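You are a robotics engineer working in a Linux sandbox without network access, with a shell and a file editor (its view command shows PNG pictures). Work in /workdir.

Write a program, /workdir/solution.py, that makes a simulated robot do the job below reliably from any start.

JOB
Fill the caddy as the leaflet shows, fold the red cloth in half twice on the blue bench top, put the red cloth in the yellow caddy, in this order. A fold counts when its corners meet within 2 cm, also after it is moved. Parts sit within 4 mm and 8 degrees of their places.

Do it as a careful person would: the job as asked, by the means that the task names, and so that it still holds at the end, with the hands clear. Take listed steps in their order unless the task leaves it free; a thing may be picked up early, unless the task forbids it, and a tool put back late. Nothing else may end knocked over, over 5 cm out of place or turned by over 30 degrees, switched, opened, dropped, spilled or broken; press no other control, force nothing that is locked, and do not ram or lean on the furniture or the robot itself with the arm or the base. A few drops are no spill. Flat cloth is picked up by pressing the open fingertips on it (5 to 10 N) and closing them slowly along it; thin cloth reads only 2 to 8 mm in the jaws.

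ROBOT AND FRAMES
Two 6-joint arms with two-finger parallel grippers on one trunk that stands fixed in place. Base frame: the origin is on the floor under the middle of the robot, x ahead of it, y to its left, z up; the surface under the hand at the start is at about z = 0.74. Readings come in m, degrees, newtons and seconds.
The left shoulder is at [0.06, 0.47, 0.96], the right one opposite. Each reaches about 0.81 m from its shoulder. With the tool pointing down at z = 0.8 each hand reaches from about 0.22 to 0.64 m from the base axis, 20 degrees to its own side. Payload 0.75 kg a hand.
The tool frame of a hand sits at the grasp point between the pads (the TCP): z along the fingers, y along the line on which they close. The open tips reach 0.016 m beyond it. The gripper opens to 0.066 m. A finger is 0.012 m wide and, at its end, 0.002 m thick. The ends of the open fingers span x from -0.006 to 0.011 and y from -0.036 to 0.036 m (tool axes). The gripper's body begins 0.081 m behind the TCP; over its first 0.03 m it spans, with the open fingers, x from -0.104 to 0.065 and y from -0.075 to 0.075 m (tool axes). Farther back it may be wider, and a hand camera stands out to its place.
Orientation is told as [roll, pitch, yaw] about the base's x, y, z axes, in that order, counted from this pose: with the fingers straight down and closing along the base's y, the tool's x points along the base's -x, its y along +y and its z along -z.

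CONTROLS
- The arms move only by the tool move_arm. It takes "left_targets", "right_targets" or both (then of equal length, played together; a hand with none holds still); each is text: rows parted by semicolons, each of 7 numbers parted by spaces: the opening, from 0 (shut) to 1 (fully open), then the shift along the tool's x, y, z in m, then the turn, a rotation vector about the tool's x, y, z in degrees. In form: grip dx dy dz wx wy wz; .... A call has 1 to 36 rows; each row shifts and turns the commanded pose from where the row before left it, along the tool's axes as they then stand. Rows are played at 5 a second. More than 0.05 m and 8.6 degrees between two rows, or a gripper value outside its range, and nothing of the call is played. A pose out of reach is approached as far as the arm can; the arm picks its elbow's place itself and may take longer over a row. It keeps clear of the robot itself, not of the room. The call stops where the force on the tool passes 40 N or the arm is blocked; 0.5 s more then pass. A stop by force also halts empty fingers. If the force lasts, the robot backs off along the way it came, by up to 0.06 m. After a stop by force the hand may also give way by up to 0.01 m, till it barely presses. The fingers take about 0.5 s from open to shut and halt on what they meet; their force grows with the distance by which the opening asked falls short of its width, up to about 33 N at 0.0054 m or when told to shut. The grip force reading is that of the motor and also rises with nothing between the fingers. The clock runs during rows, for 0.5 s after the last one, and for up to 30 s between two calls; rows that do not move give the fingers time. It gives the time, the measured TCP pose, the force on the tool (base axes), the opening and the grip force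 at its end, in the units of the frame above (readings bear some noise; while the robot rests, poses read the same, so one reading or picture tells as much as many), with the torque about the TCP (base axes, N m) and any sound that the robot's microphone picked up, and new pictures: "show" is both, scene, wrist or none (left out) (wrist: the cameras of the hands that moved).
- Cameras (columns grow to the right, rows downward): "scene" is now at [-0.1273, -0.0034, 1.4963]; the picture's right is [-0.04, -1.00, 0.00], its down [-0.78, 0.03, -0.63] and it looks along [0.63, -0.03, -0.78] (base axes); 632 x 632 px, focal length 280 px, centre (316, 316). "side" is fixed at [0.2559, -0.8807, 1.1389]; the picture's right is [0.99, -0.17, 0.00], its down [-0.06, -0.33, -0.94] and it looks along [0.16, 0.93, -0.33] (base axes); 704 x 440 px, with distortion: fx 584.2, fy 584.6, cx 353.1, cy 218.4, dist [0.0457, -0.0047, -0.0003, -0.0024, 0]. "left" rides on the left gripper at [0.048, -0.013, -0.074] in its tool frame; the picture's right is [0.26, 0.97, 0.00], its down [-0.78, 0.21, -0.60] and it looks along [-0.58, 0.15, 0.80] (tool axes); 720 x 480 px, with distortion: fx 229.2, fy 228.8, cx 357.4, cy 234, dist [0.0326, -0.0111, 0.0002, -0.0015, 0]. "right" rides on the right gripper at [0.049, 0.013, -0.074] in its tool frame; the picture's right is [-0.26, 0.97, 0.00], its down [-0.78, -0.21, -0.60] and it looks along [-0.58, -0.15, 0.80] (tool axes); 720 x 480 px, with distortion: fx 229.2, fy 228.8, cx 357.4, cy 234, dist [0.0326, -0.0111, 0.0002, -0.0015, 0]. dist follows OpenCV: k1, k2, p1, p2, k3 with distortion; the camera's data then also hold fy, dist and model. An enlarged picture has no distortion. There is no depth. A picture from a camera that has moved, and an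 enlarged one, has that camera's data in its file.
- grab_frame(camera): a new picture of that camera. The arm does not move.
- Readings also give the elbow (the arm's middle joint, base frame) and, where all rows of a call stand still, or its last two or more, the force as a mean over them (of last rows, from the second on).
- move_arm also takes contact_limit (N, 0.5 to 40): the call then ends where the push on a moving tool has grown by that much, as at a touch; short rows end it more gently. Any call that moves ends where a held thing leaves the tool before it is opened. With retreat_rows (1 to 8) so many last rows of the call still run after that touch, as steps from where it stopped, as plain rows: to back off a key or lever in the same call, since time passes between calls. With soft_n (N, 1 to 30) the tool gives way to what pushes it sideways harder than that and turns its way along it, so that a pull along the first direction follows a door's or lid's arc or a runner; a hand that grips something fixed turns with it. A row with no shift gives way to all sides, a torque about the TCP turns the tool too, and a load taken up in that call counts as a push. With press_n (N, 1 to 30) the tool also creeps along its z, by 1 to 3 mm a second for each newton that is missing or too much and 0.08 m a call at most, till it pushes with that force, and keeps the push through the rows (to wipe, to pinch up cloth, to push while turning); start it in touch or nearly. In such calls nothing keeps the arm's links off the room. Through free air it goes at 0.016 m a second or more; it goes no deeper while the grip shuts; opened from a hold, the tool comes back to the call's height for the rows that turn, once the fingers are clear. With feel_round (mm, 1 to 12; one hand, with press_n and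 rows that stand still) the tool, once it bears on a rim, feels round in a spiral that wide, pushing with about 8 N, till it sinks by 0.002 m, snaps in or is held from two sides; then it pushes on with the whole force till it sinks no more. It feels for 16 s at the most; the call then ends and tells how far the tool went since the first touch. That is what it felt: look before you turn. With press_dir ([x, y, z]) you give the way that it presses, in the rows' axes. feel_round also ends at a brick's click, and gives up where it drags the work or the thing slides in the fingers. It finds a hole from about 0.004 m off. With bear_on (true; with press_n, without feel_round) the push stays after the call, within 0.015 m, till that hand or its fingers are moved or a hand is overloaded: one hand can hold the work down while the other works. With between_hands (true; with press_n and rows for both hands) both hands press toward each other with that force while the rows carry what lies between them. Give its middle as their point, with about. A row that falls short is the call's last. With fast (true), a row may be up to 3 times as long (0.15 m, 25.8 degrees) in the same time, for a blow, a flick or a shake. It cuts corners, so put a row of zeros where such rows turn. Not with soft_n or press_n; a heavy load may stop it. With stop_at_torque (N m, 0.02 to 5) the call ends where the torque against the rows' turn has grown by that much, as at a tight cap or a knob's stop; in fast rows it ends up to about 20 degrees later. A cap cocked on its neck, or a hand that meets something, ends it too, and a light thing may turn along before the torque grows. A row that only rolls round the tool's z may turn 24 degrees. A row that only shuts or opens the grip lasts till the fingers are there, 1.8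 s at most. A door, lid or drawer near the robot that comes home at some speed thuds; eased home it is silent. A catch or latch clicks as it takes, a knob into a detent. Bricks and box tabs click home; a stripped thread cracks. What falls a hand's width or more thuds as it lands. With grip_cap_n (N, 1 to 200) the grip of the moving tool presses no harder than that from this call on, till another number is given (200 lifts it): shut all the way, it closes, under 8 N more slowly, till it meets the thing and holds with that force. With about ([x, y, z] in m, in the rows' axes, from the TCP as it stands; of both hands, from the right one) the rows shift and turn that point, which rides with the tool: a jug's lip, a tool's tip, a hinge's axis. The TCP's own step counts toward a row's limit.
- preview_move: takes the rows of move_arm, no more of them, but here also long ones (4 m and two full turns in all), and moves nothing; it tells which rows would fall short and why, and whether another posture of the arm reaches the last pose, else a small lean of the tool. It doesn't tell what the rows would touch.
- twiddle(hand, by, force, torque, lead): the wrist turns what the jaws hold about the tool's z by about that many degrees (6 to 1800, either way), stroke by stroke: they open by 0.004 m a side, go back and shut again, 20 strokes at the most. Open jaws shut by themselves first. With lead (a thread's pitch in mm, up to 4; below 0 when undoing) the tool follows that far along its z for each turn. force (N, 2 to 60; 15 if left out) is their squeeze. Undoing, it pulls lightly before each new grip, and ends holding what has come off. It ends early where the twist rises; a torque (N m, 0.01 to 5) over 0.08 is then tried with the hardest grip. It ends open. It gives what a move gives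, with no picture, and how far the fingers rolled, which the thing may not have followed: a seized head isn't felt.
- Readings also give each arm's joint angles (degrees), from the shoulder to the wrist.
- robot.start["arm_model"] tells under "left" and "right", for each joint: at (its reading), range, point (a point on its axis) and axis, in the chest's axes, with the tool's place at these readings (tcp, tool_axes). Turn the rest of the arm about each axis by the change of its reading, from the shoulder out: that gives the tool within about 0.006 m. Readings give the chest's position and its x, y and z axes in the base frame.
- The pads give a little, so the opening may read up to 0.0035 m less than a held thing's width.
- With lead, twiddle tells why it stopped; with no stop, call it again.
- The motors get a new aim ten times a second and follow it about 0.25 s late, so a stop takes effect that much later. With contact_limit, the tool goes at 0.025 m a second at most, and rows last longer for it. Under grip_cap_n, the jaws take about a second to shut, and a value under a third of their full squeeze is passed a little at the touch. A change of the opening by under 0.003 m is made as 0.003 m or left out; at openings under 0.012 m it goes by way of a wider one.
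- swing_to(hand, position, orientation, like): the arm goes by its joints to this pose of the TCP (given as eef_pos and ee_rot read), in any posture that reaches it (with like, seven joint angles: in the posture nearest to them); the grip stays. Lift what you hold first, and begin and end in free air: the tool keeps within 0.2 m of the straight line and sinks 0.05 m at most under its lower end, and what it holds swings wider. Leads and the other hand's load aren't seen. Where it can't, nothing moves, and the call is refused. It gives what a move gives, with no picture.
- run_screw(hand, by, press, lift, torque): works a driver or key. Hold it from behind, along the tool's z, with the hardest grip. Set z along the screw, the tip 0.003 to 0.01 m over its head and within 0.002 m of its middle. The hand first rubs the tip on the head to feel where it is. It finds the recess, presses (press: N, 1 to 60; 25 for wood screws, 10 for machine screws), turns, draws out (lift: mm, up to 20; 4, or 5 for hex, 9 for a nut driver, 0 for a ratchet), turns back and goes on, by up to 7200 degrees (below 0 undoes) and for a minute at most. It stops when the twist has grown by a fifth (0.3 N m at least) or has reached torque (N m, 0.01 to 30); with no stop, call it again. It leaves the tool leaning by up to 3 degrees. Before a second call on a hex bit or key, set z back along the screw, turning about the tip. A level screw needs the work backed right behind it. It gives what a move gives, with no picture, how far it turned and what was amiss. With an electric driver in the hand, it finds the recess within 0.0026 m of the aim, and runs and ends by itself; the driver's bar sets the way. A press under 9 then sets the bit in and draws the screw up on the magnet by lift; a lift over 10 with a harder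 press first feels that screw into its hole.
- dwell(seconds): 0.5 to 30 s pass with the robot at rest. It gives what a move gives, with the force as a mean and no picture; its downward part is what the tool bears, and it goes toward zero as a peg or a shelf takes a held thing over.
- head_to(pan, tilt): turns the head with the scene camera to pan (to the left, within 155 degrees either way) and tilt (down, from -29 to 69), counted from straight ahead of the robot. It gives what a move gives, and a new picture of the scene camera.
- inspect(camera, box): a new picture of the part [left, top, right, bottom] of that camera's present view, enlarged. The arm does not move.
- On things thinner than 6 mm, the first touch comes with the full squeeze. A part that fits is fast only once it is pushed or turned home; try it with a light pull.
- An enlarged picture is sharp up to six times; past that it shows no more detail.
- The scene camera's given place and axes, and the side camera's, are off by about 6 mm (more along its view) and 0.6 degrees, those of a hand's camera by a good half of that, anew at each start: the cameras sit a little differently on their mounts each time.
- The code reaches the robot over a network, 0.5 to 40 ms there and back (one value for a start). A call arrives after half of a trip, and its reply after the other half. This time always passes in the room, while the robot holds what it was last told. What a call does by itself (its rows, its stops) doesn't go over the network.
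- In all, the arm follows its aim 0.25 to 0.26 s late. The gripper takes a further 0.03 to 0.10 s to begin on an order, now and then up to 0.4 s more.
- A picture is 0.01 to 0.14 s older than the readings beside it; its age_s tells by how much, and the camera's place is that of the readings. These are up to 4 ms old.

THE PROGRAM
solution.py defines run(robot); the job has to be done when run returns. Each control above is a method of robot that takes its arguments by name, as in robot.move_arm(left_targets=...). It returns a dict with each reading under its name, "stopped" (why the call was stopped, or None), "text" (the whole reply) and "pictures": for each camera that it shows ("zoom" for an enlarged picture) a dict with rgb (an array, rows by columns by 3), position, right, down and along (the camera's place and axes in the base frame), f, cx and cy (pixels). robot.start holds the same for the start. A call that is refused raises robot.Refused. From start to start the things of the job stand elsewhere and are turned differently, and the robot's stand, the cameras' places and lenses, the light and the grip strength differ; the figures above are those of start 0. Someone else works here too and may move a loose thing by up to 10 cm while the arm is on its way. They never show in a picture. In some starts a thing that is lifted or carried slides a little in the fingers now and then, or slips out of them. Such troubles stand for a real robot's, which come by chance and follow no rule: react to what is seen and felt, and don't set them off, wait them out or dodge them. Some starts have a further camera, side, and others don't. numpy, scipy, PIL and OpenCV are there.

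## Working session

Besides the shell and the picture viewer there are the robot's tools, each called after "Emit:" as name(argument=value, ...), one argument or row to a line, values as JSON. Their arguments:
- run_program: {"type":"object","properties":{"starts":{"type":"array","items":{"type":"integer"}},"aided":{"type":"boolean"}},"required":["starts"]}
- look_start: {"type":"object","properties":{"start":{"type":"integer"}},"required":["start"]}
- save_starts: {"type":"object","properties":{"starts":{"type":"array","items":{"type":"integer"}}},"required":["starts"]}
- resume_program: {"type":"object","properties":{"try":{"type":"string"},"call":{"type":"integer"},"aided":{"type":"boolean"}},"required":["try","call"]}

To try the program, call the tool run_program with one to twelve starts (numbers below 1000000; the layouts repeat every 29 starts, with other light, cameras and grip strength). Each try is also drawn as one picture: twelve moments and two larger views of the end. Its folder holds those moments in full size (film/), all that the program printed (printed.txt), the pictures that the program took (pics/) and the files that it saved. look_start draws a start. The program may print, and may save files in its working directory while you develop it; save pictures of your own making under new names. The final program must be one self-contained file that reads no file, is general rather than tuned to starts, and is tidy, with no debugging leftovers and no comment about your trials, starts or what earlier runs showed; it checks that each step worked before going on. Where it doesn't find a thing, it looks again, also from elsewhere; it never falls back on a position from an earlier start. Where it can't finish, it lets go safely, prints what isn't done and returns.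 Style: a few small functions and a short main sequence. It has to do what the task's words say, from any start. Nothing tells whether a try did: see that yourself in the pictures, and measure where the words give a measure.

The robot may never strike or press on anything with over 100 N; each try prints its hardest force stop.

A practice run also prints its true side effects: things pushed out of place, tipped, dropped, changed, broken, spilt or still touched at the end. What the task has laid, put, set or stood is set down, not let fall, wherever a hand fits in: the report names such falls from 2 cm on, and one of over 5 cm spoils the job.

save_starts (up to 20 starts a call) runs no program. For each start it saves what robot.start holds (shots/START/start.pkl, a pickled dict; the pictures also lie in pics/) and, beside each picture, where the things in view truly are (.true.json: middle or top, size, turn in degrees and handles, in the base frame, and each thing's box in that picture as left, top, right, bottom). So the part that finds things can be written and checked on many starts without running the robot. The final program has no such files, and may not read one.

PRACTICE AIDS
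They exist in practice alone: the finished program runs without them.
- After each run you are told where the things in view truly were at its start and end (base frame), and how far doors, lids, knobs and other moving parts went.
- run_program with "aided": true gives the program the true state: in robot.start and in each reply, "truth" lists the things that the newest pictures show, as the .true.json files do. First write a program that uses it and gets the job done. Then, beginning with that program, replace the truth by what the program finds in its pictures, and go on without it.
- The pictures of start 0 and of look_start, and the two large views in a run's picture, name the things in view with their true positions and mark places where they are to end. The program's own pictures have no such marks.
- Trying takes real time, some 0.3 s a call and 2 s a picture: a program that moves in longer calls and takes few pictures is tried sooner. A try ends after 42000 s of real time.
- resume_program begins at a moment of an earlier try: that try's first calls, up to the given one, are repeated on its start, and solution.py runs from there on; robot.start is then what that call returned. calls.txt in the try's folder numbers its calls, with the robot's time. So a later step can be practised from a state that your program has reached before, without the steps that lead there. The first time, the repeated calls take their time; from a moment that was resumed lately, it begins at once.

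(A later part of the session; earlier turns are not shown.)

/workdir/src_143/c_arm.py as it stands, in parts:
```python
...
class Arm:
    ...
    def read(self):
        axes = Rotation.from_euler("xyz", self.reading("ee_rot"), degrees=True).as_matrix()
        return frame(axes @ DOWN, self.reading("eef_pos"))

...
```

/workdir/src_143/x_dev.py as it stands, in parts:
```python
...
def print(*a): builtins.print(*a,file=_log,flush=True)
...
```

Emit:
run_program(
  starts=[293,295,296,297,298,299,300,301,302,303,304,305],
  aided=true,
)

```text
start 293: the program ran to its end; ended at 738 s after 639 calls; force stops 0; side effects: none; picture: runs/145_start293/film.png
truly, at the start (base frame, m): red capped bottle middle [0.372, -0.017, 0.782], turned 168.0 degrees; green capped bottle middle [0.303, -0.345, 0.782], turned -119.0 degrees; blue capped bottle middle [0.289, -0.28, 0.782], turned -164.0 degrees; purple capped bottle middle [0.263, -0.203, 0.782], turned 40.0 degrees; small spirit bottle middle [0.327, -0.192, 0.785], turned 102.0 degrees; thermometer case middle [0.637, 0.043, 0.807], turned -56.0 degrees; black labelling marker middle [0.61, 0.083, 0.807], turned -56.0 degrees; red cloth middle [0.385, 0.236, 0.741], its own corners [[0.221, 0.427, 0.741], [0.241, 0.045, 0.742], [0.539, 0.051, 0.741], [0.52, 0.432, 0.741]], 100% lying open; blue bench top top [0.56, 0.105, 0.74], turned -90.0 degrees; yellow caddy top [0.55, -0.272, 0.745], turned 125.0 degrees; yellow caddy middle [0.534, -0.249, 0.757], turned 125.0 degrees; pen stand middle [0.624, 0.063, 0.755], turned -56.0 degrees
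truly, at the end (base frame, m): red capped bottle middle [0.573, -0.11, 0.787], turned 121.0 degrees; green capped bottle middle [0.534, -0.134, 0.787], turned -156.0 degrees; blue capped bottle middle [0.493, -0.158, 0.787], turned 148.0 degrees; purple capped bottle middle [0.453, -0.184, 0.787], turned 25.0 degrees; small spirit bottle middle [0.422, -0.203, 0.789], turned 87.0 degrees; thermometer case middle [0.405, -0.234, 0.807], turned -90.0 degrees; black labelling marker middle [0.387, -0.204, 0.807], turned -100.0 degrees; red cloth middle [0.55, -0.27, 0.755], its own corners [[0.537, -0.38, 0.751], [0.548, -0.374, 0.746], [0.537, -0.38, 0.747], [0.541, -0.375, 0.749]], 25% lying open; blue bench top top [0.56, 0.105, 0.74], turned -90.0 degrees; yellow caddy top [0.556, -0.271, 0.745], turned 122.0 degrees; blue cool pack middle [0.31, -0.905, 0.748], turned -6.0 degrees

start 295: the program ran to its end; ended at 710 s after 623 calls; force stops 0; side effects: none; picture: runs/145_start295/film.png
truly, at the start (base frame, m): red capped bottle middle [0.425, -0.064, 0.782], turned -15.0 degrees; green capped bottle middle [0.255, -0.274, 0.782], turned 129.0 degrees; blue capped bottle middle [0.324, -0.402, 0.782], turned 24.0 degrees; purple capped bottle middle [0.341, -0.031, 0.782], turned 10.0 degrees; small spirit bottle middle [0.258, -0.141, 0.785], turned -146.0 degrees; thermometer case middle [0.545, -0.059, 0.807], turned -55.0 degrees; black labelling marker middle [0.518, -0.02, 0.807], turned -55.0 degrees; red cloth middle [0.401, 0.272, 0.741], its own corners [[0.262, 0.482, 0.741], [0.234, 0.1, 0.742], [0.531, 0.069, 0.741], [0.559, 0.45, 0.741]], 100% lying open; blue bench top top [0.56, 0.105, 0.74], turned -90.0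 degrees; yellow caddy top [0.507, -0.285, 0.745], turned 81.0 degrees; yellow caddy middle [0.511, -0.257, 0.757], turned 81.0 degrees; pen stand middle [0.531, -0.039, 0.755], turned -55.0 degrees
truly, at the end (base frame, m): red capped bottle middle [0.635, -0.181, 0.787], turned -19.0 degrees; green capped bottle middle [0.589, -0.172, 0.787], turned 118.0 degrees; blue capped bottle middle [0.543, -0.162, 0.787], turned 71.0 degrees; purple capped bottle middle [0.495, -0.153, 0.787], turned -12.0 degrees; small spirit bottle middle [0.46, -0.145, 0.789], turned -166.0 degrees; thermometer case middle [0.427, -0.157, 0.807], turned -55.0 degrees; black labelling marker middle [0.434, -0.122, 0.807], turned -56.0 degrees; red cloth middle [0.508, -0.283, 0.752], its own corners [[0.42, -0.353, 0.752], [0.426, -0.35, 0.746], [0.416, -0.349, 0.747], [0.423, -0.35, 0.751]], 27% lying open; blue bench top top [0.56, 0.105, 0.74], turned -90.0 degrees; yellow caddy top [0.512, -0.286, 0.745], turned 79.0 degrees; blue cool pack middle [0.31, -0.905, 0.748], turned -6.0 degrees

start 296: the program ran to its end; ended at 715 s after 635 calls; force stops 0; side effects: none; picture: runs/145_start296/film.png
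truly, at the start (base frame, m): red capped bottle middle [0.347, -0.332, 0.782], turned 48.0 degrees; green capped bottle middle [0.399, -0.254, 0.782], turned -22.0 degrees; blue capped bottle middle [0.354, -0.482, 0.782], turned -89.0 degrees; purple capped bottle middle [0.318, -0.593, 0.782], turned -29.0 degrees; small spirit bottle middle [0.311, -0.209, 0.785], turned -120.0 degrees; thermometer case middle [0.661, -0.174, 0.807], turned -106.0 degrees; black labelling marker middle [0.674, -0.128, 0.807], turned -106.0 degrees; red cloth middle [0.455, 0.02, 0.741], its own corners [[0.285, 0.205, 0.741], [0.318, -0.176, 0.742], [0.616, -0.159, 0.741], [0.583, 0.221, 0.741]], 100% lying open; blue bench top top [0.61, -0.095, 0.74], turned -90.0 degrees; yellow caddy top [0.574, -0.518, 0.745], turned 119.0 degrees; yellow caddy middle [0.56, -0.494, 0.757], turned 119.0 degrees
truly, at the end (base frame, m): red capped bottle middle [0.625, -0.375, 0.787], turned -2.0 degrees; green capped bottle middle [0.581, -0.393, 0.787], turned -70.0 degrees; blue capped bottle middle [0.538, -0.411, 0.787], turned -104.0 degrees; purple capped bottle middle [0.494, -0.43, 0.787], turned 5.0 degrees; small spirit bottle middle [0.459, -0.444, 0.789], turned -177.0 degrees; thermometer case middle [0.439, -0.473, 0.807], turned -98.0 degrees; black labelling marker middle [0.426, -0.44, 0.808], turned -166.0 degrees; red cloth middle [0.582, -0.522, 0.754], its own corners [[0.536, -0.621, 0.751], [0.547, -0.62, 0.746], [0.529, -0.625, 0.746], [0.543, -0.627, 0.75]], 27% lying open; blue bench top top [0.61, -0.095, 0.74], turned -90.0 degrees; yellow caddy top [0.583, -0.531, 0.745], turned 113.0 degrees

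start 297: the program ran to its end; ended at 889 s after 804 calls; force stops 0; side effects: none; picture: runs/145_start297/film.png
truly, at the start (base frame, m): red capped bottle middle [0.364, -0.163, 0.782], turned 6.0 degrees; green capped bottle middle [0.26, -0.416, 0.782], turned 12.0 degrees; blue capped bottle middle [0.33, -0.567, 0.782], turned -50.0 degrees; purple capped bottle middle [0.254, -0.258, 0.782], turned 51.0 degrees; small spirit bottle middle [0.254, -0.187, 0.785], turned 55.0 degrees; thermometer case middle [0.611, -0.166, 0.807], turned -106.0 degrees; black labelling marker middle [0.625, -0.12, 0.807], turned -106.0 degrees; red cloth middle [0.384, 0.06, 0.741], its own corners [[0.226, 0.256, 0.741], [0.234, -0.127, 0.742], [0.533, -0.13, 0.741], [0.525, 0.252, 0.741]], 100% lying open; blue bench top top [0.56, -0.045, 0.74], turned -90.0 degrees; yellow caddy top [0.455, -0.322, 0.745], turned -90.0 degrees; yellow caddy middle [0.455, -0.35, 0.757], turned -90.0 degrees; pen stand middle [0.618, -0.143, 0.755], turned -106.0 degrees
truly, at the end (base frame, m): red capped bottle middle [0.363, -0.469, 0.787], turned -39.0 degrees; green capped bottle middle [0.409, -0.466, 0.787], turned -9.0 degrees; blue capped bottle middle [0.456, -0.464, 0.787], turned -31.0 degrees; purple capped bottle middle [0.503, -0.46, 0.787], turned 10.0 degrees; small spirit bottle middle [0.54, -0.459, 0.789], turned -48.0 degrees; thermometer case middle [0.569, -0.441, 0.807], turned -154.0 degrees; black labelling marker middle [0.571, -0.476, 0.808], turned -119.0 degrees; red cloth middle [0.453, -0.342, 0.751], its own corners [[0.527, -0.264, 0.751], [0.526, -0.259, 0.746], [0.539, -0.26, 0.746], [0.524, -0.264, 0.75]], 27%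 lying open; blue bench top top [0.56, -0.045, 0.74], turned -90.0 degrees; yellow caddy top [0.455, -0.335, 0.745], turned -87.0 degrees; yellow caddy middle [0.457, -0.363, 0.757], turned -87.0 degrees

start 298: the program ran to its end; ended at 799 s after 693 calls; force stops 0; side effects: none; picture: runs/145_start298/film.png
truly, at the start (base frame, m): red capped bottle middle [0.301, -0.214, 0.782], turned -134.0 degrees; green capped bottle middle [0.348, 0.022, 0.782], turned -23.0 degrees; blue capped bottle middle [0.331, -0.366, 0.782], turned 43.0 degrees; purple capped bottle middle [0.292, -0.295, 0.782], turned -166.0 degrees; small spirit bottle middle [0.321, -0.09, 0.785], turned 96.0 degrees; thermometer case middle [0.649, 0.074, 0.807], turned -92.0 degrees; black labelling marker middle [0.65, 0.122, 0.807], turned -92.0 degrees; red cloth middle [0.459, 0.298, 0.741], its own corners [[0.291, 0.485, 0.741], [0.32, 0.103, 0.742], [0.618, 0.117, 0.741], [0.589, 0.498, 0.741]], 100% lying open; blue bench top top [0.61, 0.155, 0.74], turned -90.0 degrees; yellow caddy top [0.575, -0.189, 0.745], turned -130.0 degrees; yellow caddy middle [0.557, -0.21, 0.757], turned -130.0 degrees
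truly, at the end (base frame, m): red capped bottle middle [0.434, -0.231, 0.787], turned -128.0 degrees; green capped bottle middle [0.473, -0.258, 0.787], turned -50.0 degrees; blue capped bottle middle [0.512, -0.284, 0.787], turned 56.0 degrees; purple capped bottle middle [0.551, -0.311, 0.787], turned 169.0 degrees; small spirit bottle middle [0.581, -0.332, 0.789], turned 66.0 degrees; thermometer case middle [0.616, -0.335, 0.807], turned -114.0 degrees; black labelling marker middle [0.596, -0.364, 0.807], turned -159.0 degrees; red cloth middle [0.594, -0.184, 0.756], its own corners [[0.699, -0.151, 0.749], [0.69, -0.145, 0.746], [0.698, -0.153, 0.746], [0.693, -0.151, 0.749]], 25% lying open; blue bench top top [0.61, 0.155, 0.74], turned -90.0 degrees; yellow caddy top [0.588, -0.182, 0.745], turned -125.0 degrees; blue cool pack middle [0.36, -0.855, 0.748], turned -6.0 degrees

start 299: the program ran to its end; ended at 761 s after 656 calls; force stops 0; side effects: none; picture: runs/145_start299/film.png
truly, at the start (base frame, m): red capped bottle middle [0.308, -0.341, 0.782], turned 22.0 degrees; green capped bottle middle [0.327, -0.115, 0.782], turned 60.0 degrees; blue capped bottle middle [0.295, -0.469, 0.782], turned -121.0 degrees; purple capped bottle middle [0.396, -0.117, 0.782], turned -16.0 degrees; small spirit bottle middle [0.231, -0.137, 0.785], turned 102.0 degrees; thermometer case middle [0.635, -0.163, 0.807], turned -106.0 degrees; black labelling marker middle [0.648, -0.117, 0.807], turned -106.0 degrees; red cloth middle [0.41, 0.104, 0.741], its own corners [[0.246, 0.295, 0.741], [0.266, -0.088, 0.742], [0.565, -0.081, 0.741], [0.545, 0.301, 0.741]], 100% lying open; blue bench top top [0.56, 0.005, 0.74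], turned -90.0 degrees; yellow caddy top [0.524, -0.359, 0.745], turned 179.0 degrees; yellow caddy middle [0.496, -0.358, 0.757], turned 179.0 degrees; pen stand middle [0.642, -0.14, 0.755], turned -106.0 degrees; leaflet middle [0.767, 0.151, 0.873], turned -87.0 degrees
truly, at the end (base frame, m): red capped bottle middle [0.432, -0.231, 0.787], turned 2.0 degrees; green capped bottle middle [0.423, -0.277, 0.787], turned 42.0 degrees; blue capped bottle middle [0.415, -0.323, 0.787], turned -113.0 degrees; purple capped bottle middle [0.405, -0.37, 0.787], turned -63.0 degrees; small spirit bottle middle [0.398, -0.407, 0.789], turned 46.0 degrees; thermometer case middle [0.411, -0.439, 0.807], turned -86.0 degrees; black labelling marker middle [0.377, -0.433, 0.808], turned -145.0 degrees; red cloth middle [0.545, -0.349, 0.752], its own corners [[0.596, -0.453, 0.751], [0.606, -0.438, 0.746], [0.59, -0.449, 0.748], [0.599, -0.441, 0.749]], 27% lying open; blue bench top top [0.56, 0.005, 0.74], turned -90.0 degrees; yellow caddy top [0.539, -0.352, 0.745], turned 170.0 degrees

start 300: the program ran to its end; ended at 742 s after 651 calls; force stops 0; side effects: none; picture: runs/145_start300/film.png
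truly, at the start (base frame, m): red capped bottle middle [0.289, -0.432, 0.782], turned -123.0 degrees; green capped bottle middle [0.248, -0.049, 0.782], turned 91.0 degrees; blue capped bottle middle [0.25, -0.113, 0.782], turned 57.0 degrees; purple capped bottle middle [0.268, -0.302, 0.782], turned 114.0 degrees; small spirit bottle middle [0.303, -0.028, 0.785], turned 63.0 degrees; thermometer case middle [0.599, -0.004, 0.807], turned -94.0 degrees; black labelling marker middle [0.602, 0.044, 0.807], turned -94.0 degrees; red cloth middle [0.41, 0.204, 0.741], its own corners [[0.246, 0.395, 0.741], [0.266, 0.012, 0.742], [0.565, 0.019, 0.741], [0.545, 0.401, 0.741]], 100% lying open; blue bench top top [0.56, 0.105, 0.74], turned -90.0 degrees; yellow caddy top [0.455, -0.172, 0.745], turned -90.0 degrees; yellow caddy middle [0.455, -0.2, 0.757], turned -90.0 degrees; pen stand middle [0.601, 0.02, 0.755], turned -94.0 degrees
truly, at the end (base frame, m): red capped bottle middle [0.369, -0.296, 0.787], turned -102.0 degrees; green capped bottle middle [0.415, -0.291, 0.787], turned 52.0 degrees; blue capped bottle middle [0.462, -0.286, 0.787], turned 17.0 degrees; purple capped bottle middle [0.51, -0.281, 0.787], turned 100.0 degrees; small spirit bottle middle [0.547, -0.276, 0.789], turned -30.0 degrees; thermometer case middle [0.575, -0.256, 0.807], turned -162.0 degrees; black labelling marker middle [0.579, -0.291, 0.807], turned -112.0 degrees; red cloth middle [0.46, -0.154, 0.75], its own corners [[0.526, -0.064, 0.754], [0.52, -0.069, 0.746], [0.534, -0.068, 0.746], [0.524, -0.065, 0.751]], 28% lying open; blue bench top top [0.56, 0.105, 0.74], turned -90.0 degrees; yellow caddy top [0.454, -0.159, 0.745], turned -84.0 degrees; blue cool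 pack middle [0.31, -0.905, 0.748], turned -6.0 degrees

start 301: the program ran to its end; ended at 750 s after 670 calls; force stops 0; side effects: none; picture: runs/145_start301/film.png
truly, at the start (base frame, m): red capped bottle middle [0.441, -0.057, 0.782], turned 107.0 degrees; green capped bottle middle [0.527, -0.088, 0.782], turned 82.0 degrees; blue capped bottle middle [0.258, -0.264, 0.782], turned -56.0 degrees; purple capped bottle middle [0.278, -0.095, 0.782], turned -170.0 degrees; small spirit bottle middle [0.366, -0.072, 0.785], turned -2.0 degrees; thermometer case middle [0.599, -0.009, 0.807], turned -98.0 degrees; black labelling marker middle [0.605, 0.039, 0.807], turned -98.0 degrees; red cloth middle [0.384, 0.208, 0.741], its own corners [[0.218, 0.397, 0.741], [0.242, 0.015, 0.742], [0.54, 0.025, 0.741], [0.517, 0.406, 0.741]], 100% lying open; blue bench top top [0.56, 0.105, 0.74], turned -90.0 degrees; yellow caddy top [0.48, -0.325, 0.745], turned 110.0 degrees; yellow caddy middle [0.471, -0.299, 0.757], turned 110.0 degrees; pen stand middle [0.602, 0.015, 0.755], turned -98.0 degrees
truly, at the end (base frame, m): red capped bottle middle [0.556, -0.198, 0.787], turned 120.0 degrees; green capped bottle middle [0.51, -0.208, 0.787], turned 133.0 degrees; blue capped bottle middle [0.463, -0.216, 0.787], turned -30.0 degrees; purple capped bottle middle [0.415, -0.224, 0.787], turned 163.0 degrees; small spirit bottle middle [0.38, -0.232, 0.789], turned -23.0 degrees; thermometer case middle [0.353, -0.255, 0.807], turned -108.0 degrees; black labelling marker middle [0.346, -0.221, 0.807], turned -135.0 degrees; red cloth middle [0.483, -0.333, 0.752], its own corners [[0.417, -0.423, 0.752], [0.423, -0.421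, 0.746], [0.41, -0.425, 0.747], [0.419, -0.422, 0.75]], 27% lying open; blue bench top top [0.56, 0.105, 0.74], turned -90.0 degrees; yellow caddy top [0.483, -0.343, 0.745], turned 101.0 degrees; blue cool pack middle [0.31, -0.905, 0.748], turned -6.0 degrees

start 302: the program ran to its end; ended at 654 s after 578 calls; force stops 0; side effects: none; picture: runs/145_start302/film.png
truly, at the start (base frame, m): red capped bottle middle [0.269, -0.446, 0.782], turned -63.0 degrees; green capped bottle middle [0.274, -0.356, 0.782], turned -107.0 degrees; blue capped bottle middle [0.263, -0.554, 0.782], turned -49.0 degrees; purple capped bottle middle [0.42, -0.227, 0.782], turned 9.0 degrees; small spirit bottle middle [0.35, -0.222, 0.785], turned 122.0 degrees; thermometer case middle [0.643, -0.229, 0.807], turned -94.0 degrees; black labelling marker middle [0.646, -0.181, 0.807], turned -94.0 degrees; red cloth middle [0.415, 0.072, 0.741], its own corners [[0.259, 0.269, 0.741], [0.263, -0.113, 0.742], [0.562, -0.119, 0.741], [0.558, 0.263, 0.741]], 100% lying open; blue bench top top [0.56, -0.095, 0.74], turned -90.0 degrees; yellow caddy top [0.467, -0.477, 0.745], turned 75.0 degrees; yellow caddy middle [0.474, -0.45, 0.757], turned 75.0 degrees; leaflet middle [0.682, 0.089, 0.873], turned -89.0 degrees; pen stand middle [0.645, -0.205, 0.755], turned -94.0 degrees
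truly, at the end (base frame, m): red capped bottle middle [0.601, -0.401, 0.787], turned -40.0 degrees; green capped bottle middle [0.557, -0.385, 0.787], turned -90.0 degrees; blue capped bottle middle [0.512, -0.369, 0.787], turned 25.0 degrees; purple capped bottle middle [0.467, -0.353, 0.787], turned 9.0 degrees; small spirit bottle middle [0.431, -0.343, 0.789], turned 111.0 degrees; thermometer case middle [0.398, -0.35, 0.807], turned -95.0 degrees; black labelling marker middle [0.409, -0.317, 0.807], turned -95.0 degrees; red cloth middle [0.471, -0.486, 0.754], its own corners [[0.374, -0.534, 0.752], [0.382, -0.544, 0.746], [0.365, -0.537, 0.746], [0.379, -0.54, 0.75]], 26% lying open; blue bench top top [0.56, -0.095, 0.74], turned -90.0 degrees; yellow caddy top [0.466, -0.489, 0.745], turned 71.0 degrees; yellow caddy middle [0.475, -0.462, 0.757], turned 71.0 degrees

start 303: the program ran to its end; ended at 903 s after 760 calls; force stops 0; side effects: none; picture: runs/145_start303/film.png
truly, at the start (base frame, m): red capped bottle middle [0.283, -0.189, 0.782], turned -89.0 degrees; green capped bottle middle [0.312, -0.008, 0.782], turned -150.0 degrees; blue capped bottle middle [0.361, -0.354, 0.782], turned -113.0 degrees; purple capped bottle middle [0.32, -0.129, 0.782], turned 176.0 degrees; small spirit bottle middle [0.489, 0.019, 0.785], turned 104.0 degrees; thermometer case middle [0.65, 0.046, 0.807], turned -92.0 degrees; black labelling marker middle [0.651, 0.094, 0.807], turned -92.0 degrees; red cloth middle [0.447, 0.284, 0.741], its own corners [[0.285, 0.476, 0.741], [0.302, 0.094, 0.742], [0.6, 0.098, 0.741], [0.583, 0.479, 0.741]], 100% lying open; blue bench top top [0.61, 0.155, 0.74], turned -90.0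 degrees; yellow caddy top [0.505, -0.122, 0.745], turned -90.0 degrees; yellow caddy middle [0.505, -0.15, 0.757], turned -90.0 degrees
truly, at the end (base frame, m): red capped bottle middle [0.432, -0.244, 0.787], turned -100.0 degrees; green capped bottle middle [0.479, -0.238, 0.787], turned -173.0 degrees; blue capped bottle middle [0.526, -0.231, 0.787], turned -95.0 degrees; purple capped bottle middle [0.573, -0.224, 0.787], turned 156.0 degrees; small spirit bottle middle [0.61, -0.218, 0.789], turned 123.0 degrees; thermometer case middle [0.637, -0.197, 0.807], turned -158.0 degrees; black labelling marker middle [0.642, -0.231, 0.808], turned -138.0 degrees; red cloth middle [0.511, -0.109, 0.751], its own corners [[0.576, -0.018, 0.751], [0.569, -0.017, 0.746], [0.578, -0.019, 0.746], [0.572, -0.022, 0.749]], 27% lying open; blue bench top top [0.61, 0.155, 0.74], turned -90.0 degrees; yellow caddy top [0.513, -0.103, 0.745], turned -82.0 degrees; blue cool pack middle [0.36, -0.855, 0.748], turned -6.0 degrees

start 304: the program ran to its end; ended at 906 s after 786 calls; force stops 0; side effects: none; picture: runs/145_start304/film.png
truly, at the start (base frame, m): red capped bottle middle [0.285, -0.339, 0.782], turned -99.0 degrees; green capped bottle middle [0.22, -0.378, 0.782], turned 176.0 degrees; blue capped bottle middle [0.285, -0.238, 0.782], turned -159.0 degrees; purple capped bottle middle [0.408, -0.484, 0.782], turned 85.0 degrees; small spirit bottle middle [0.252, -0.16, 0.785], turned 67.0 degrees; thermometer case middle [0.606, -0.09, 0.807], turned -92.0 degrees; black labelling marker middle [0.608, -0.042, 0.807], turned -92.0 degrees; red cloth middle [0.387, 0.146, 0.741], its own corners [[0.242, 0.352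, 0.741], [0.225, -0.031, 0.742], [0.523, -0.053, 0.741], [0.54, 0.328, 0.741]], 100% lying open; blue bench top top [0.56, 0.005, 0.74], turned -90.0 degrees; yellow caddy top [0.455, -0.272, 0.745], turned -90.0 degrees; yellow caddy middle [0.455, -0.3, 0.757], turned -90.0 degrees; pen stand middle [0.607, -0.066, 0.755], turned -92.0 degrees
truly, at the end (base frame, m): red capped bottle middle [0.359, -0.4, 0.787], turned -102.0 degrees; green capped bottle middle [0.405, -0.4, 0.787], turned 170.0 degrees; blue capped bottle middle [0.454, -0.399, 0.787], turned 179.0 degrees; purple capped bottle middle [0.5, -0.398, 0.787], turned 111.0 degrees; small spirit bottle middle [0.537, -0.397, 0.789], turned -30.0 degrees; thermometer case middle [0.566, -0.38, 0.807], turned -130.0 degrees; black labelling marker middle [0.567, -0.415, 0.808], turned -103.0 degrees; red cloth middle [0.457, -0.273, 0.757], its own corners [[0.536, -0.198, 0.752], [0.541, -0.19, 0.746], [0.546, -0.195, 0.748], [0.537, -0.233, 0.75]], 25% lying open; blue bench top top [0.56, 0.005, 0.74], turned -90.0 degrees; yellow caddy top [0.456, -0.27, 0.745], turned -89.0 degrees

start 305: the program ran to its end; ended at 651 s after 584 calls; force stops 0; side effects: none; picture: runs/145_start305/film.png
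truly, at the start (base frame, m): red capped bottle middle [0.269, -0.39, 0.782], turned 78.0 degrees; green capped bottle middle [0.504, -0.156, 0.782], turned 27.0 degrees; blue capped bottle middle [0.258, -0.124, 0.782], turned -127.0 degrees; purple capped bottle middle [0.266, -0.27, 0.782], turned -100.0 degrees; small spirit bottle middle [0.333, -0.142, 0.785], turned -177.0 degrees; thermometer case middle [0.601, -0.099, 0.807], turned -97.0 degrees; black labelling marker middle [0.606, -0.051, 0.807], turned -97.0 degrees; red cloth middle [0.405, 0.165, 0.741], its own corners [[0.226, 0.342, 0.741], [0.277, -0.037, 0.742], [0.574, -0.007, 0.741], [0.524, 0.372, 0.741]], 100% lying open; blue bench top top [0.56, 0.005, 0.74], turned -90.0 degrees; yellow caddy top [0.47, -0.416, 0.745], turned 52.0 degrees; yellow caddy middle [0.487, -0.394, 0.757], turned 52.0 degrees; pen stand middle [0.603, -0.075, 0.755], turned -97.0 degrees
truly, at the end (base frame, m): red capped bottle middle [0.627, -0.373, 0.787], turned 88.0 degrees; green capped bottle middle [0.592, -0.344, 0.787], turned 17.0 degrees; blue capped bottle middle [0.555, -0.314, 0.787], turned -165.0 degrees; purple capped bottle middle [0.518, -0.284, 0.787], turned -127.0 degrees; small spirit bottle middle [0.49, -0.262, 0.789], turned 162.0 degrees; thermometer case middle [0.455, -0.256, 0.807], turned -93.0 degrees; black labelling marker middle [0.477, -0.228, 0.808], turned -119.0 degrees; red cloth middle [0.477, -0.408, 0.752], its own corners [[0.367, -0.426, 0.751], [0.374, -0.425, 0.746], [0.366, -0.417, 0.747], [0.367, -0.428, 0.75]], 28% lying open; blue bench top top [0.56, 0.005, 0.74], turned -90.0 degrees; yellow caddy top [0.47, -0.411, 0.745], turned 51.0 degrees
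```

```bash
cd /workdir && python3 sm.py 145 | sed -E 's/\{[^}]*\}//g' | cut -c1-300
```

```text
293 L3 %re+ ~th1 ~ma0 FILL@376  Q8/7 f1:12/11 d[0,0] f2:12 2h turn:11 hang:15 laid:14 in:13 bay:13 2h bay:13 The job is done.
295 L5 %th- FILL@325  Q8/1 f1:12/11 d[6,3] f2:12 2h turn:12 hang:17 laid:16 in:9 bay:9 2h bay:10 The job is done.
296 L6 %re+ ~ma2 FILL@345  Q8/7 f1:15/13 d[4,1] f2:17 1h turn:17 hang:18 laid:18 in:17 bay:17 1h bay:19 The job is done.
297 L7  <ped in row 5 (right hand): the held thing left>  <ped in row 6 (right hand): the held thing left> ~sp90 ~sp4 %th- FILL@549  Q-2/6 f1:12/13 d[-3,4] f2:13 1h turn:13 hang:13 laid:13 in:16 bay:16 1h bay:16 The job is done.
298 L8 %gr+ ~th0 ~ma1 FILL@384  Q-10/-8 f1:11/10 d[0,-1] f2:11 2h turn:10 hang:15 laid:17 in:12 bay:12 3h bay:11 The job is done.
299 L9 ~ma1 FILL@318  Q-13/-4 f1:19/23 d[2,-5] f2:22 5h turn:25 hang:24 laid:23 in:22 bay:22 2h bay:20 The job is done.
300 L10 %sp+ ~th0 ~ma1 FILL@371  Q0/2 f1:13/11 d[1,0] f2:12 2h turn:12 hang:17 laid:18 in:12 bay:12 2h bay:14 The job is done.
301 L11 ~th0 ~ma1 FILL@378  Q1/4 f1:13/11 d[0,0] f2:13 2h turn:11 hang:12 laid:12 in:12 bay:12 1h bay:14 The job is done.
302 L12 %ma+ FILL@300  Q5/3 f1:13/14 d[-4,3] f2:16 1h turn:16 hang:18 laid:17 in:18 bay:18 1h bay:18 The job is done.
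303 L13 ~th1 %th- ~ma2 %ma- FILL@438  Q3/5  Q4/4 f1:13/12 d[-3,-1] f2:12 1h turn:13 hang:13 laid:12 in:9 bay:9 2h bay:9 The job is done.
304 L14 ~ma2 FILL@334  Q32/8  Q16/12 Q-1/11   Q36/10 f1:39/5 d[-16,4] f2:40 1h turn:45 hang:39 laid:38 in:42 bay:42 2h bay:43 The job is done.
305 L15 %sp+ ~ma1 FILL@333  Q-15/-9 f1:10/11 d[6,0] f2:13 1h turn:12 hang:13 laid:14 in:11 bay:11 1h bay:11 The job is done.
```

```bash
cd /workdir; grep -E '^(Q|drawn|L |C see|  seen|slid|ridge|felt |STOP)' runs/145_start304/log.txt | cut -c1-150 | head -60; echo; grep -E '^(Q|drawn|L |C see)' runs/145_start299/log.txt | cut -c1-150 | head -8; cat > st12.py <<'E'
import glob,re,numpy as np
for f in sorted(glob.glob('runs/1[1-9][0-9]_*/log.txt')):
    if int(f[5:8])<115: continue
    L=open(f).read().split('\n'); n=0
    for i,l in enumerate(L):
        if l.startswith('Q |') and L[i+1].startswith('drawn'):
            n+=1
            e=[int(x) for x in re.findall(r'=(-?\d+)',l)]; ok=any(x.startswith('L hang') for x in L[i+2:i+6])
            res=next((re.search(r'pairs \d+ \d+',x)[0] for x in L[i:] if x.startswith('C see')),'') if ok else 'REJ'
            if max(map(abs,e))>12 or not ok or n>1 or max(map(int,res.split()[1:]),default=0)>17: print(f[5:-8].replace('_start','/'),n,l,L[i+1],res)
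E
python3 st12.py | tail -70
```

```text
C see 335.4 [242, 335, 1] rel [[-19, -383, 1], [279, -406, 0], [298, -25, 0]] S 493 pairs 299 299 0.743 1.0 
  seen [[5, 0], [5, 2], [3, 1], [3, 0]] box-own [4, 0] [2, 2] size [297, 381] -3
C see 336.5 [242, 335, 1] rel [[-19, -383, 1], [279, -406, 0], [298, -25, 0]] S 493 pairs 299 299 0.743 1.0 
  seen [[5, -2], [5, 2], [3, 1], [3, 0]] box-own [4, 0] [2, 2] size [297, 379] -3
felt [-0. -1.] [4, -1, 9] [1.6, -0.9, 36.3]
felt [-0. -1.] [6, -2, 3] [-1.8, 0.1, 15.9]
felt [-0. -1.] [-2, -1, 1] [0.6, 0.1, 16.7]
felt [-0. -1.] [-1, -1, 1] [3.8, 6.6, 19.8]
STOP 367.7 stopped in row 10 (right hand): the held thing left the tool; the commanded pose is now th [([0.3744, -0.0361, 0.7595], [7.5, 9.1, 2.4])]
Q | t6 26 [18, 24] =32 g22 | t6 5 [18, 22] =8 g22
drawn [11, 14]
C see 401.4 [226, 327, 1] rel [[1, -380, 1], [294, -387, 0], [288, -7, 0]] S 486 pairs 288 293 0.749 1.0 
  seen [[6, 0], [5, 1], [4, 1], [4, 0]] box-own [3, 0] [1, 1] size [292, 379] 0
felt [-0. -1.] [0, 0, -2] [4.4, -1.4, 18.7]
felt [-0. -1.] [1, 1, 1] [-0.9, -1.1, 13.7]
STOP 421.4 stopped in row 10 (left hand): the held thing left the tool; the commanded pose is now the [([0.3666, 0.3273, 0.7592], [-3.2, 0.7, 5.3])]
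Q | t6 13 [30, 32] =16 g19 | t6 11 [18, 18] =12 g22
drawn [36, 19]
C see 443.7 [247, 331, 1] rel [[-7, -377, 1], [270, -383, 0], [248, -3, 0]] S 469 pairs 248 277 0.759 0.94 
  seen [[5, 0], [5, 2], [3, 0], [4, -1]] box-own [2, 0] [1, 2] size [275, 375] -1
felt [-0. -1.] [-1, 0, -1] [3.3, -4.4, 15.0]
slid l t 452.2 [0.518 0.197 0.759] [-1.5 -0.7  0.7 -0.1  0.3  0.1] F [-13.5, 5.1, 10.1] gap 0.0659 0.0
C see 457.5 [276, 337, 1] rel [[-11, -376, 1], [282, -393, 0], [284, -15, 0]] S 484 pairs 284 293 0.75 1.0 
  seen [[5, 0], [5, 1], [4, 1], [4, -1]] box-own [3, 0] [1, 1] size [293, 375] -2
felt [-0. -1.] [-1, 0, -1] [6.2, -1.9, 18.7]
felt [-0. -1.] [0, 1, 0] [4.1, 4.4, 19.8]
Q | t6 12 [29, 16] =-1 g0 | t6 7 [19, 22] =11 g22
drawn [40, 18]
C see 498.8 [281, 338, 1] rel [[-35, -378, 1], [255, -413, 0], [277, -31, 0]] S 486 pairs 279 292 0.753 1.0 
  seen [[4, -2], [6, 1], [3, 2], [3, -1]] box-own [2, -1] [2, 1] size [289, 377] -5
felt [-0. -1.] [3, -2, 0] [-8.9, 4.1, 9.0]
slid l t 506.8 [0.518 0.183 0.758] [-4.7  0.2  0.2  0.4  0.4 -0.6] F [-13.1, 6.4, 11.0] gap 0.0659 0.0
C see 512.2 [301, 343, 1] rel [[-42, -374, 1], [250, -415, 0], [284, -39, 0]] S 485 pairs 287 295 0.746 1.0 
  seen [[5, 0], [5, 1], [4, 2], [3, 0]] box-own [3, 0] [1, 2] size [294, 375] -6
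felt [-0. -1.] [-2, 1, -1] [8.4, -4.1, 18.3]
felt [-0. -1.] [-1, -1, 1] [0.3, 0.1, 16.6]
STOP 536.2 stopped in row 7 (left hand): the held thing left the tool; the commanded pose is now the  [([0.4346, 0.3276, 0.7594], [-1.6, 0.0, 4.6])]
STOP 538.6 stopped in row 4 (right hand): the held thing left the tool; the commanded pose is now the [([0.4049, -0.0319, 0.76], [4.4, 5.2, 2.0])]
Q | t6 9 [22, 48] =36 g19 | t6 6 [16, 20] =10 g22
drawn [32, 15]
L hang left [23, 23, -130] [24, 8, -88] right [0, -1, -133] [20, -9, -120] pairs 45 25 bend [0.52, 0.63]
L down left [117, 28, -9] [76, 18, -7] right [121, 3, -10] [119, -1, -9] pairs 42 5 bend [0.23, 0.69]
C see 567.8 [452, 394, 1] rel [[5, -381, 0], [3, -385, 1], [-38, -9, 2]] S 385 pairs 39 5 0.76 0.53 
  seen [[10, 5], [4, 2], [4, 1], [4, 0]] box-own [-139, -11] [-144, -11] size [146, 378] -1
C see 569.7 [452, 394, 1] rel [[5, -381, 0], [3, -385, 1], [-38, -9, 2]] S 385 pairs 39 5 0.76 0.53 
  seen [[10, 5], [4, 2], [4, 1], [4, 0]] box-own [-140, -11] [-144, -11] size [146, 378] -1
felt [-0. -1.] [0, 1, -2] [-1.6, -1.7, 8.7]
felt [-1. -0.] [1, 11, 0] [11.8, 27.7, -10.7]
felt [-1. -0.] [-4, 1, -4] [7.5, 17.6, -9.2]
C see 595.4 [452, 394, 1] rel [[5, -381, 0], [3, -385, 1], [-38, -9, 2]] S 385 pairs 39 5 0.76 0.53 
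  seen [[10, 5], [4, 2], [4, 1], [4, 0]] box-own [-139, -11] [-144, -11] size [146, 378] -1
felt [-0. -1.] [-1, 1, -3] [-0.2, 0.9, 11.1]
felt [-0. -1.] [-3, 2, -1] [-0.7, 0.2, 6.5]
slid l t 610.2 [0.378 0.578 0.757] [ 3.9 -3.3 -2.  -0.3 -0.1  0.1] F [-7.5, -5.6, 10.5] gap 0.0659 0.0
C see 615.5 [447, 629, -2] rel [[-20, -381, 3], [-22, -385, 4], [-39, -6, 5]] S 386 pairs 40 5 0.761 0.54 
  seen [[10, 9], [5, 1], [4, 2], [1, -3]] box-own [-142, 2] [-145, 0] size [146, 383] -4
felt [-0. -1.] [-3, -1, -3] [1.7, 2.1, 8.7]
felt [-0. -1.] [3, 1, 1] [-1.2, -1.2, 4.8]
slid l t 628.8 [0.373 0.578 0.756] [-0.7 -3.6 -2.7  0.2  0.5  0.2] F [-6.7, -6.5, 13.5] gap 0.0659 0.0
C see 634.0 [436, 639, -12] rel [[-3, -378, 13], [-5, -383, 14], [-38, -5, 10]] S 383 pairs 40 5 0.761 0.53 

C see 319.5 [256, 306, 1] rel [[20, -383, 1], [319, -376, 0], [299, 6, 0]] S 493 pairs 299 299 0.742 1.0 
C see 320.5 [256, 306, 1] rel [[20, -383, 1], [319, -376, 0], [299, 6, 0]] S 493 pairs 299 299 0.742 1.0 
Q | t6 -4 [26, 16] =-13 g18 | t6 -7 [18, 22] =-4 g24
drawn [25, 22]
L hang left [21, 17, -130] [33, 0, -125] right [18, -2, -136] [23, -19, -114] pairs 21 28 bend [0.54, 0.65]
L down left [133, 19, -10] [137, 2, -8] right [138, -1, -10] [122, -18, -10] pairs 18 23 bend [0.22, 0.7]
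C see 371.3 [472, 392, 1] rel [[4, -382, 0], [-12, -399, 0], [4, -18, 2]] S 399 pairs 19 23 0.759 0.53 
C see 373.1 [472, 392, 1] rel [[4, -382, 0], [-12, -399, 0], [4, -18, 2]] S 399 pairs 19 23 0.759 0.53 
115/150 1 Q | t6 20 [24, 19] =15 g17 | t22 8 [18, 20] =11 g24 drawn [29, 21] REJ
115/150 2 Q | t6 13 [21, 17] =9 g20 | t18 13 [21, 17] =8 g20 drawn [25, 22] pairs 14 11
115/157 1 Q | t6 -5 [24, 23] =-5 g23 | t6 -5 [19, 21] =-4 g22 drawn [22, 16] pairs 26 19
115/159 1 Q | t6 -3 [24, 22] =-5 g20 | t6 -3 [20, 21] =-3 g24 drawn [22, 17] pairs 18 19
115/169 1 Q | t6 -5 [26, 18] =-13 g21 | t10 -3 [16, 21] =1 g25 drawn [27, 16] pairs 12 11
116/14 1 Q | t6 14 [28, -21] =-36 g0 | t6 10 [22, 18] =5 g23 drawn [28, 18] REJ
116/14 2 Q | t6 4 [23, 14] =-5 g20 | t6 5 [19, 19] =5 g23 drawn [27, 21] REJ
116/16 1 Q | t6 12 [25, 20] =7 g21 | t6 5 [19, 21] =7 g21 drawn [24, 15] REJ
116/19 1 Q | t6 6 [25, 17] =-1 g21 | t6 6 [21, 19] =4 g23 drawn [28, 19] REJ
116/22 1 Q | t6 11 [28, 13] =-4 g19 | t6 -4 [19, 22] =-1 g22 drawn [29, 19] REJ
116/22 2 Q | t6 0 [26, 15] =-11 g19 | t6 -4 [16, 20] =0 g23 drawn [28, 17] REJ
116/28 1 Q | t6 6 [24, 18] =0 g24 | t6 3 [18, 22] =7 g24 drawn [24, 14] REJ
116/44 1 Q | t6 -3 [22, 20] =-5 g20 | t6 3 [20, 20] =3 g20 drawn [22, 17] REJ
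117/161 1 Q | t6 16 [27, 12] =1 g22 | t6 2 [21, 21] =2 g24 drawn [30, 19] REJ
117/161 2 Q | t6 4 [21, 19] =2 g20 | t6 -4 [16, 22] =2 g20 drawn [23, 16] pairs 13 13
117/162 1 Q | t6 5 [22, 17] =0 g20 | t6 0 [18, 21] =3 g24 drawn [30, 15] REJ
117/162 2 Q | t6 8 [24, 13] =-3 g20 | t6 2 [19, 20] =3 g24 drawn [28, 14] REJ
117/162 3 Q | t6 6 [22, 16] =-1 g20 | t6 3 [16, 19] =6 g20 drawn [26, 19] pairs 11 13
117/172 1 Q | t6 -8 [25, 17] =-15 g18 | t18 -11 [16, 23] =-4 g21 drawn [23, 15] pairs 11 12
121/201 1 Q | t6 -10 [23, 17] =-16 g22 | t14 -4 [21, 18] =-7 g23 drawn [24, 24] pairs 13 10
121/204 1 Q | t6 7 [24, 21] =4 g22 | t8 2 [18, 18] =2 g22 drawn [24, 22] pairs 18 14
121/212 1 Q | t6 -2 [26, 14] =-14 g18 | t6 -9 [19, 25] =-3 g21 drawn [29, 17] pairs 13 13
121/223 1 Q | t6 -13 [24, 19] =-18 g18 | t6 -17 [17, 23] =-11 g22 drawn [26, 15] pairs 13 8
134/242 1 Q | t6 15 [29, 13] =0 g19 | t14 -1 [20, 21] =0 g22 drawn [31, 17] pairs 18 18
136/251 1 Q | t6 -6 [20, 18] =-7 g20 | t6 -5 [20, 22] =-3 g20 drawn [24, 59] REJ
136/251 2 Q | t6 -6 [19, 21] =-4 g20 | t6 1 [15, 15] =0 g23 drawn [21, 25] pairs 17 14
136/252 1 Q | t6 -4 [23, 23] =-5 g21 | t6 -1 [22, 21] =-2 g24 drawn [22, 18] pairs 15 18
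136/256 1 Q | t6 -3 [30, 14] =-18 g20 | t14 -9 [18, 22] =-4 g23 drawn [27, 17] pairs 11 9
136/260 1 Q | t6 10 [11, 30] =29 g18 | t6 -8 [18, 21] =-5 g21 drawn [12, 14] pairs 36 7
144/288 1 Q | t6 -8 [20, 25] =-3 g20 | t22 -2 [20, -14] =-35 g0 drawn [19, 15] REJ
144/288 2 Q | t6 -4 [20, 17] =-7 g21 | t12 0 [20, 17] =-2 g24 drawn [23, 18] pairs 13 10
144/289 1 Q | t6 4 [21, 20] =4 g20 | t6 10 [22, 17] =6 g20 drawn [20, 19] pairs 18 13
144/290 1 Q | t6 22 [27, 18] =13 g20 | t20 4 [18, 22] =8 g20 drawn [23, 13] pairs 11 8
145/299 1 Q | t6 -4 [26, 16] =-13 g18 | t6 -7 [18, 22] =-4 g24 drawn [25, 22] pairs 19 23
145/303 1 Q | t6 6 [24, 21] =3 g16 | t14 3 [18, 19] =5 g24 drawn [23, 19] REJ
145/303 2 Q | t6 5 [18, 17] =4 g20 | t16 0 [17, 20] =4 g20 drawn [24, 18] pairs 13 12
145/304 1 Q | t6 26 [18, 24] =32 g22 | t6 5 [18, 22] =8 g22 drawn [11, 14] REJ
145/304 2 Q | t6 13 [30, 32] =16 g19 | t6 11 [18, 18] =12 g22 drawn [36, 19] REJ
145/304 3 Q | t6 12 [29, 16] =-1 g0 | t6 7 [19, 22] =11 g22 drawn [40, 18] REJ
145/304 4 Q | t6 9 [22, 48] =36 g19 | t6 6 [16, 20] =10 g22 drawn [32, 15] pairs 39 5
145/305 1 Q | t6 -15 [21, 22] =-15 g20 | t6 -15 [18, 24] =-9 g20 drawn [23, 17] pairs 10 11
```

```bash
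cd /workdir && cat rq.py src/x_resume.py; sed -n 48,75p src/x_dev.py; sed -n '/^class Cloth/,/^def find_brink/p' src/b_item.py | grep -v DEV | head -60; grep -E '^sight' runs/145_start304/log.txt | head -8
```

```text
# rq.py 'do' run:save[:V] ... : write the queue and tell the calls to resume from
import sys,os,glob
jobs=[]
for spec in sys.argv[2:]:
    name,save,*v=spec.split(':',2)
    t=[float(l.split()[2]) for l in open(f'runs/{name}/log.txt') if l.startswith(f'SAVE {save} ')][0]
    c=[l.split()[0] for l in open(f'runs/{name}/calls.txt') if l[0].isdigit() and 'swing_to' in l and abs(float(l.split()[1])-t)<.11]
    print(name,'call',c[-1]); jobs.append((name,dict(file=save,do=sys.argv[1],V=eval('dict(%s)'%''.join(v)))))
open('queue.txt','w').write(repr(jobs))
for f in glob.glob('q/*'): os.remove(f)
_run=run
def run(robot):
    if robot.start['time_s']<1: return _run(robot)
    cell,kw=again(robot)
    for a in cell.arms: a.grip=1
    V.update(kw.get('V',{}))
    try: exec(kw['do'])
    except Exception:
        import traceback; print(traceback.format_exc()[-600:])
def again(robot):
    """pop the next queued experiment and rebuild the cell of its try"""
    import os,types
    jobs=eval(open('/workdir/queue.txt').read())
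    here=np.array(robot.start['left_joint angles']); t=robot.start['time_s']
    for i,(name,kw) in enumerate(jobs):
        if not any(abs(float(l.split()[1])-t)<.11 and 'swing_to' in l for l in open(f'/workdir/runs/{name}/calls.txt') if l[0].isdigit()): continue
        try: os.close(os.open(f'/workdir/q/{i}',os.O_CREAT|os.O_EXCL)); break
        except FileExistsError: pass
    print('JOB',i,name,kw)
    s=pickle.load(open(f"/workdir/runs/{kw.pop('state',name)}/{kw.pop('file','state')}.pkl","rb"))
    first=s.get('start') or pickle.load(open(f"/workdir/shots/{name.split('start')[1]}/start.pkl",'rb'))
    cell=Cell(types.SimpleNamespace(start=first)); cell.robot,cell.reply,cell.first,cell.more=robot,robot.start,first,s.get('more',{}); _note(first)
    cell.caddy,cell.G,cell.scene_error=s['caddy'],s['G'],s['se']
    for a,e in zip(cell.arms,s['errors']): a.errors,a.doubt,a.aim,a.leaning=e; a.grip=.45
    cell.lenses['scene']=View(cell.call('head_to',pan=s.get('pan',0),tilt=50)['pictures']['scene'])
    return cell,kw
sight left 34 152 [ 8.9 -6.9  4.9 -0.5 -0.6 -0.3] True
sight right 103 152 [ 4.5  1.1 -0.6 -0.2  0.2  0. ] True
sight left 106 158 [10.6 -6.5 -7.4  0.9 -0.5 -0. ] True
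sight right 106 158 [ 1.6  0.2  0.4 -0.1  0.2  0. ] True
sight left 62 156 [ 4.6 -4.1 -2.7 -0.4 -0.2  0.1] True
sight left 102 153 [-3.6  3.9 -3.   0.1 -0.1 -0. ] True
sight right 103 153 [ 0.9  0.4  0.8 -0.1  0.1  0. ] True
sight left 57 148 [ 3.  -3.2 -1.2 -0.4 -0.2 -0. ] True
```

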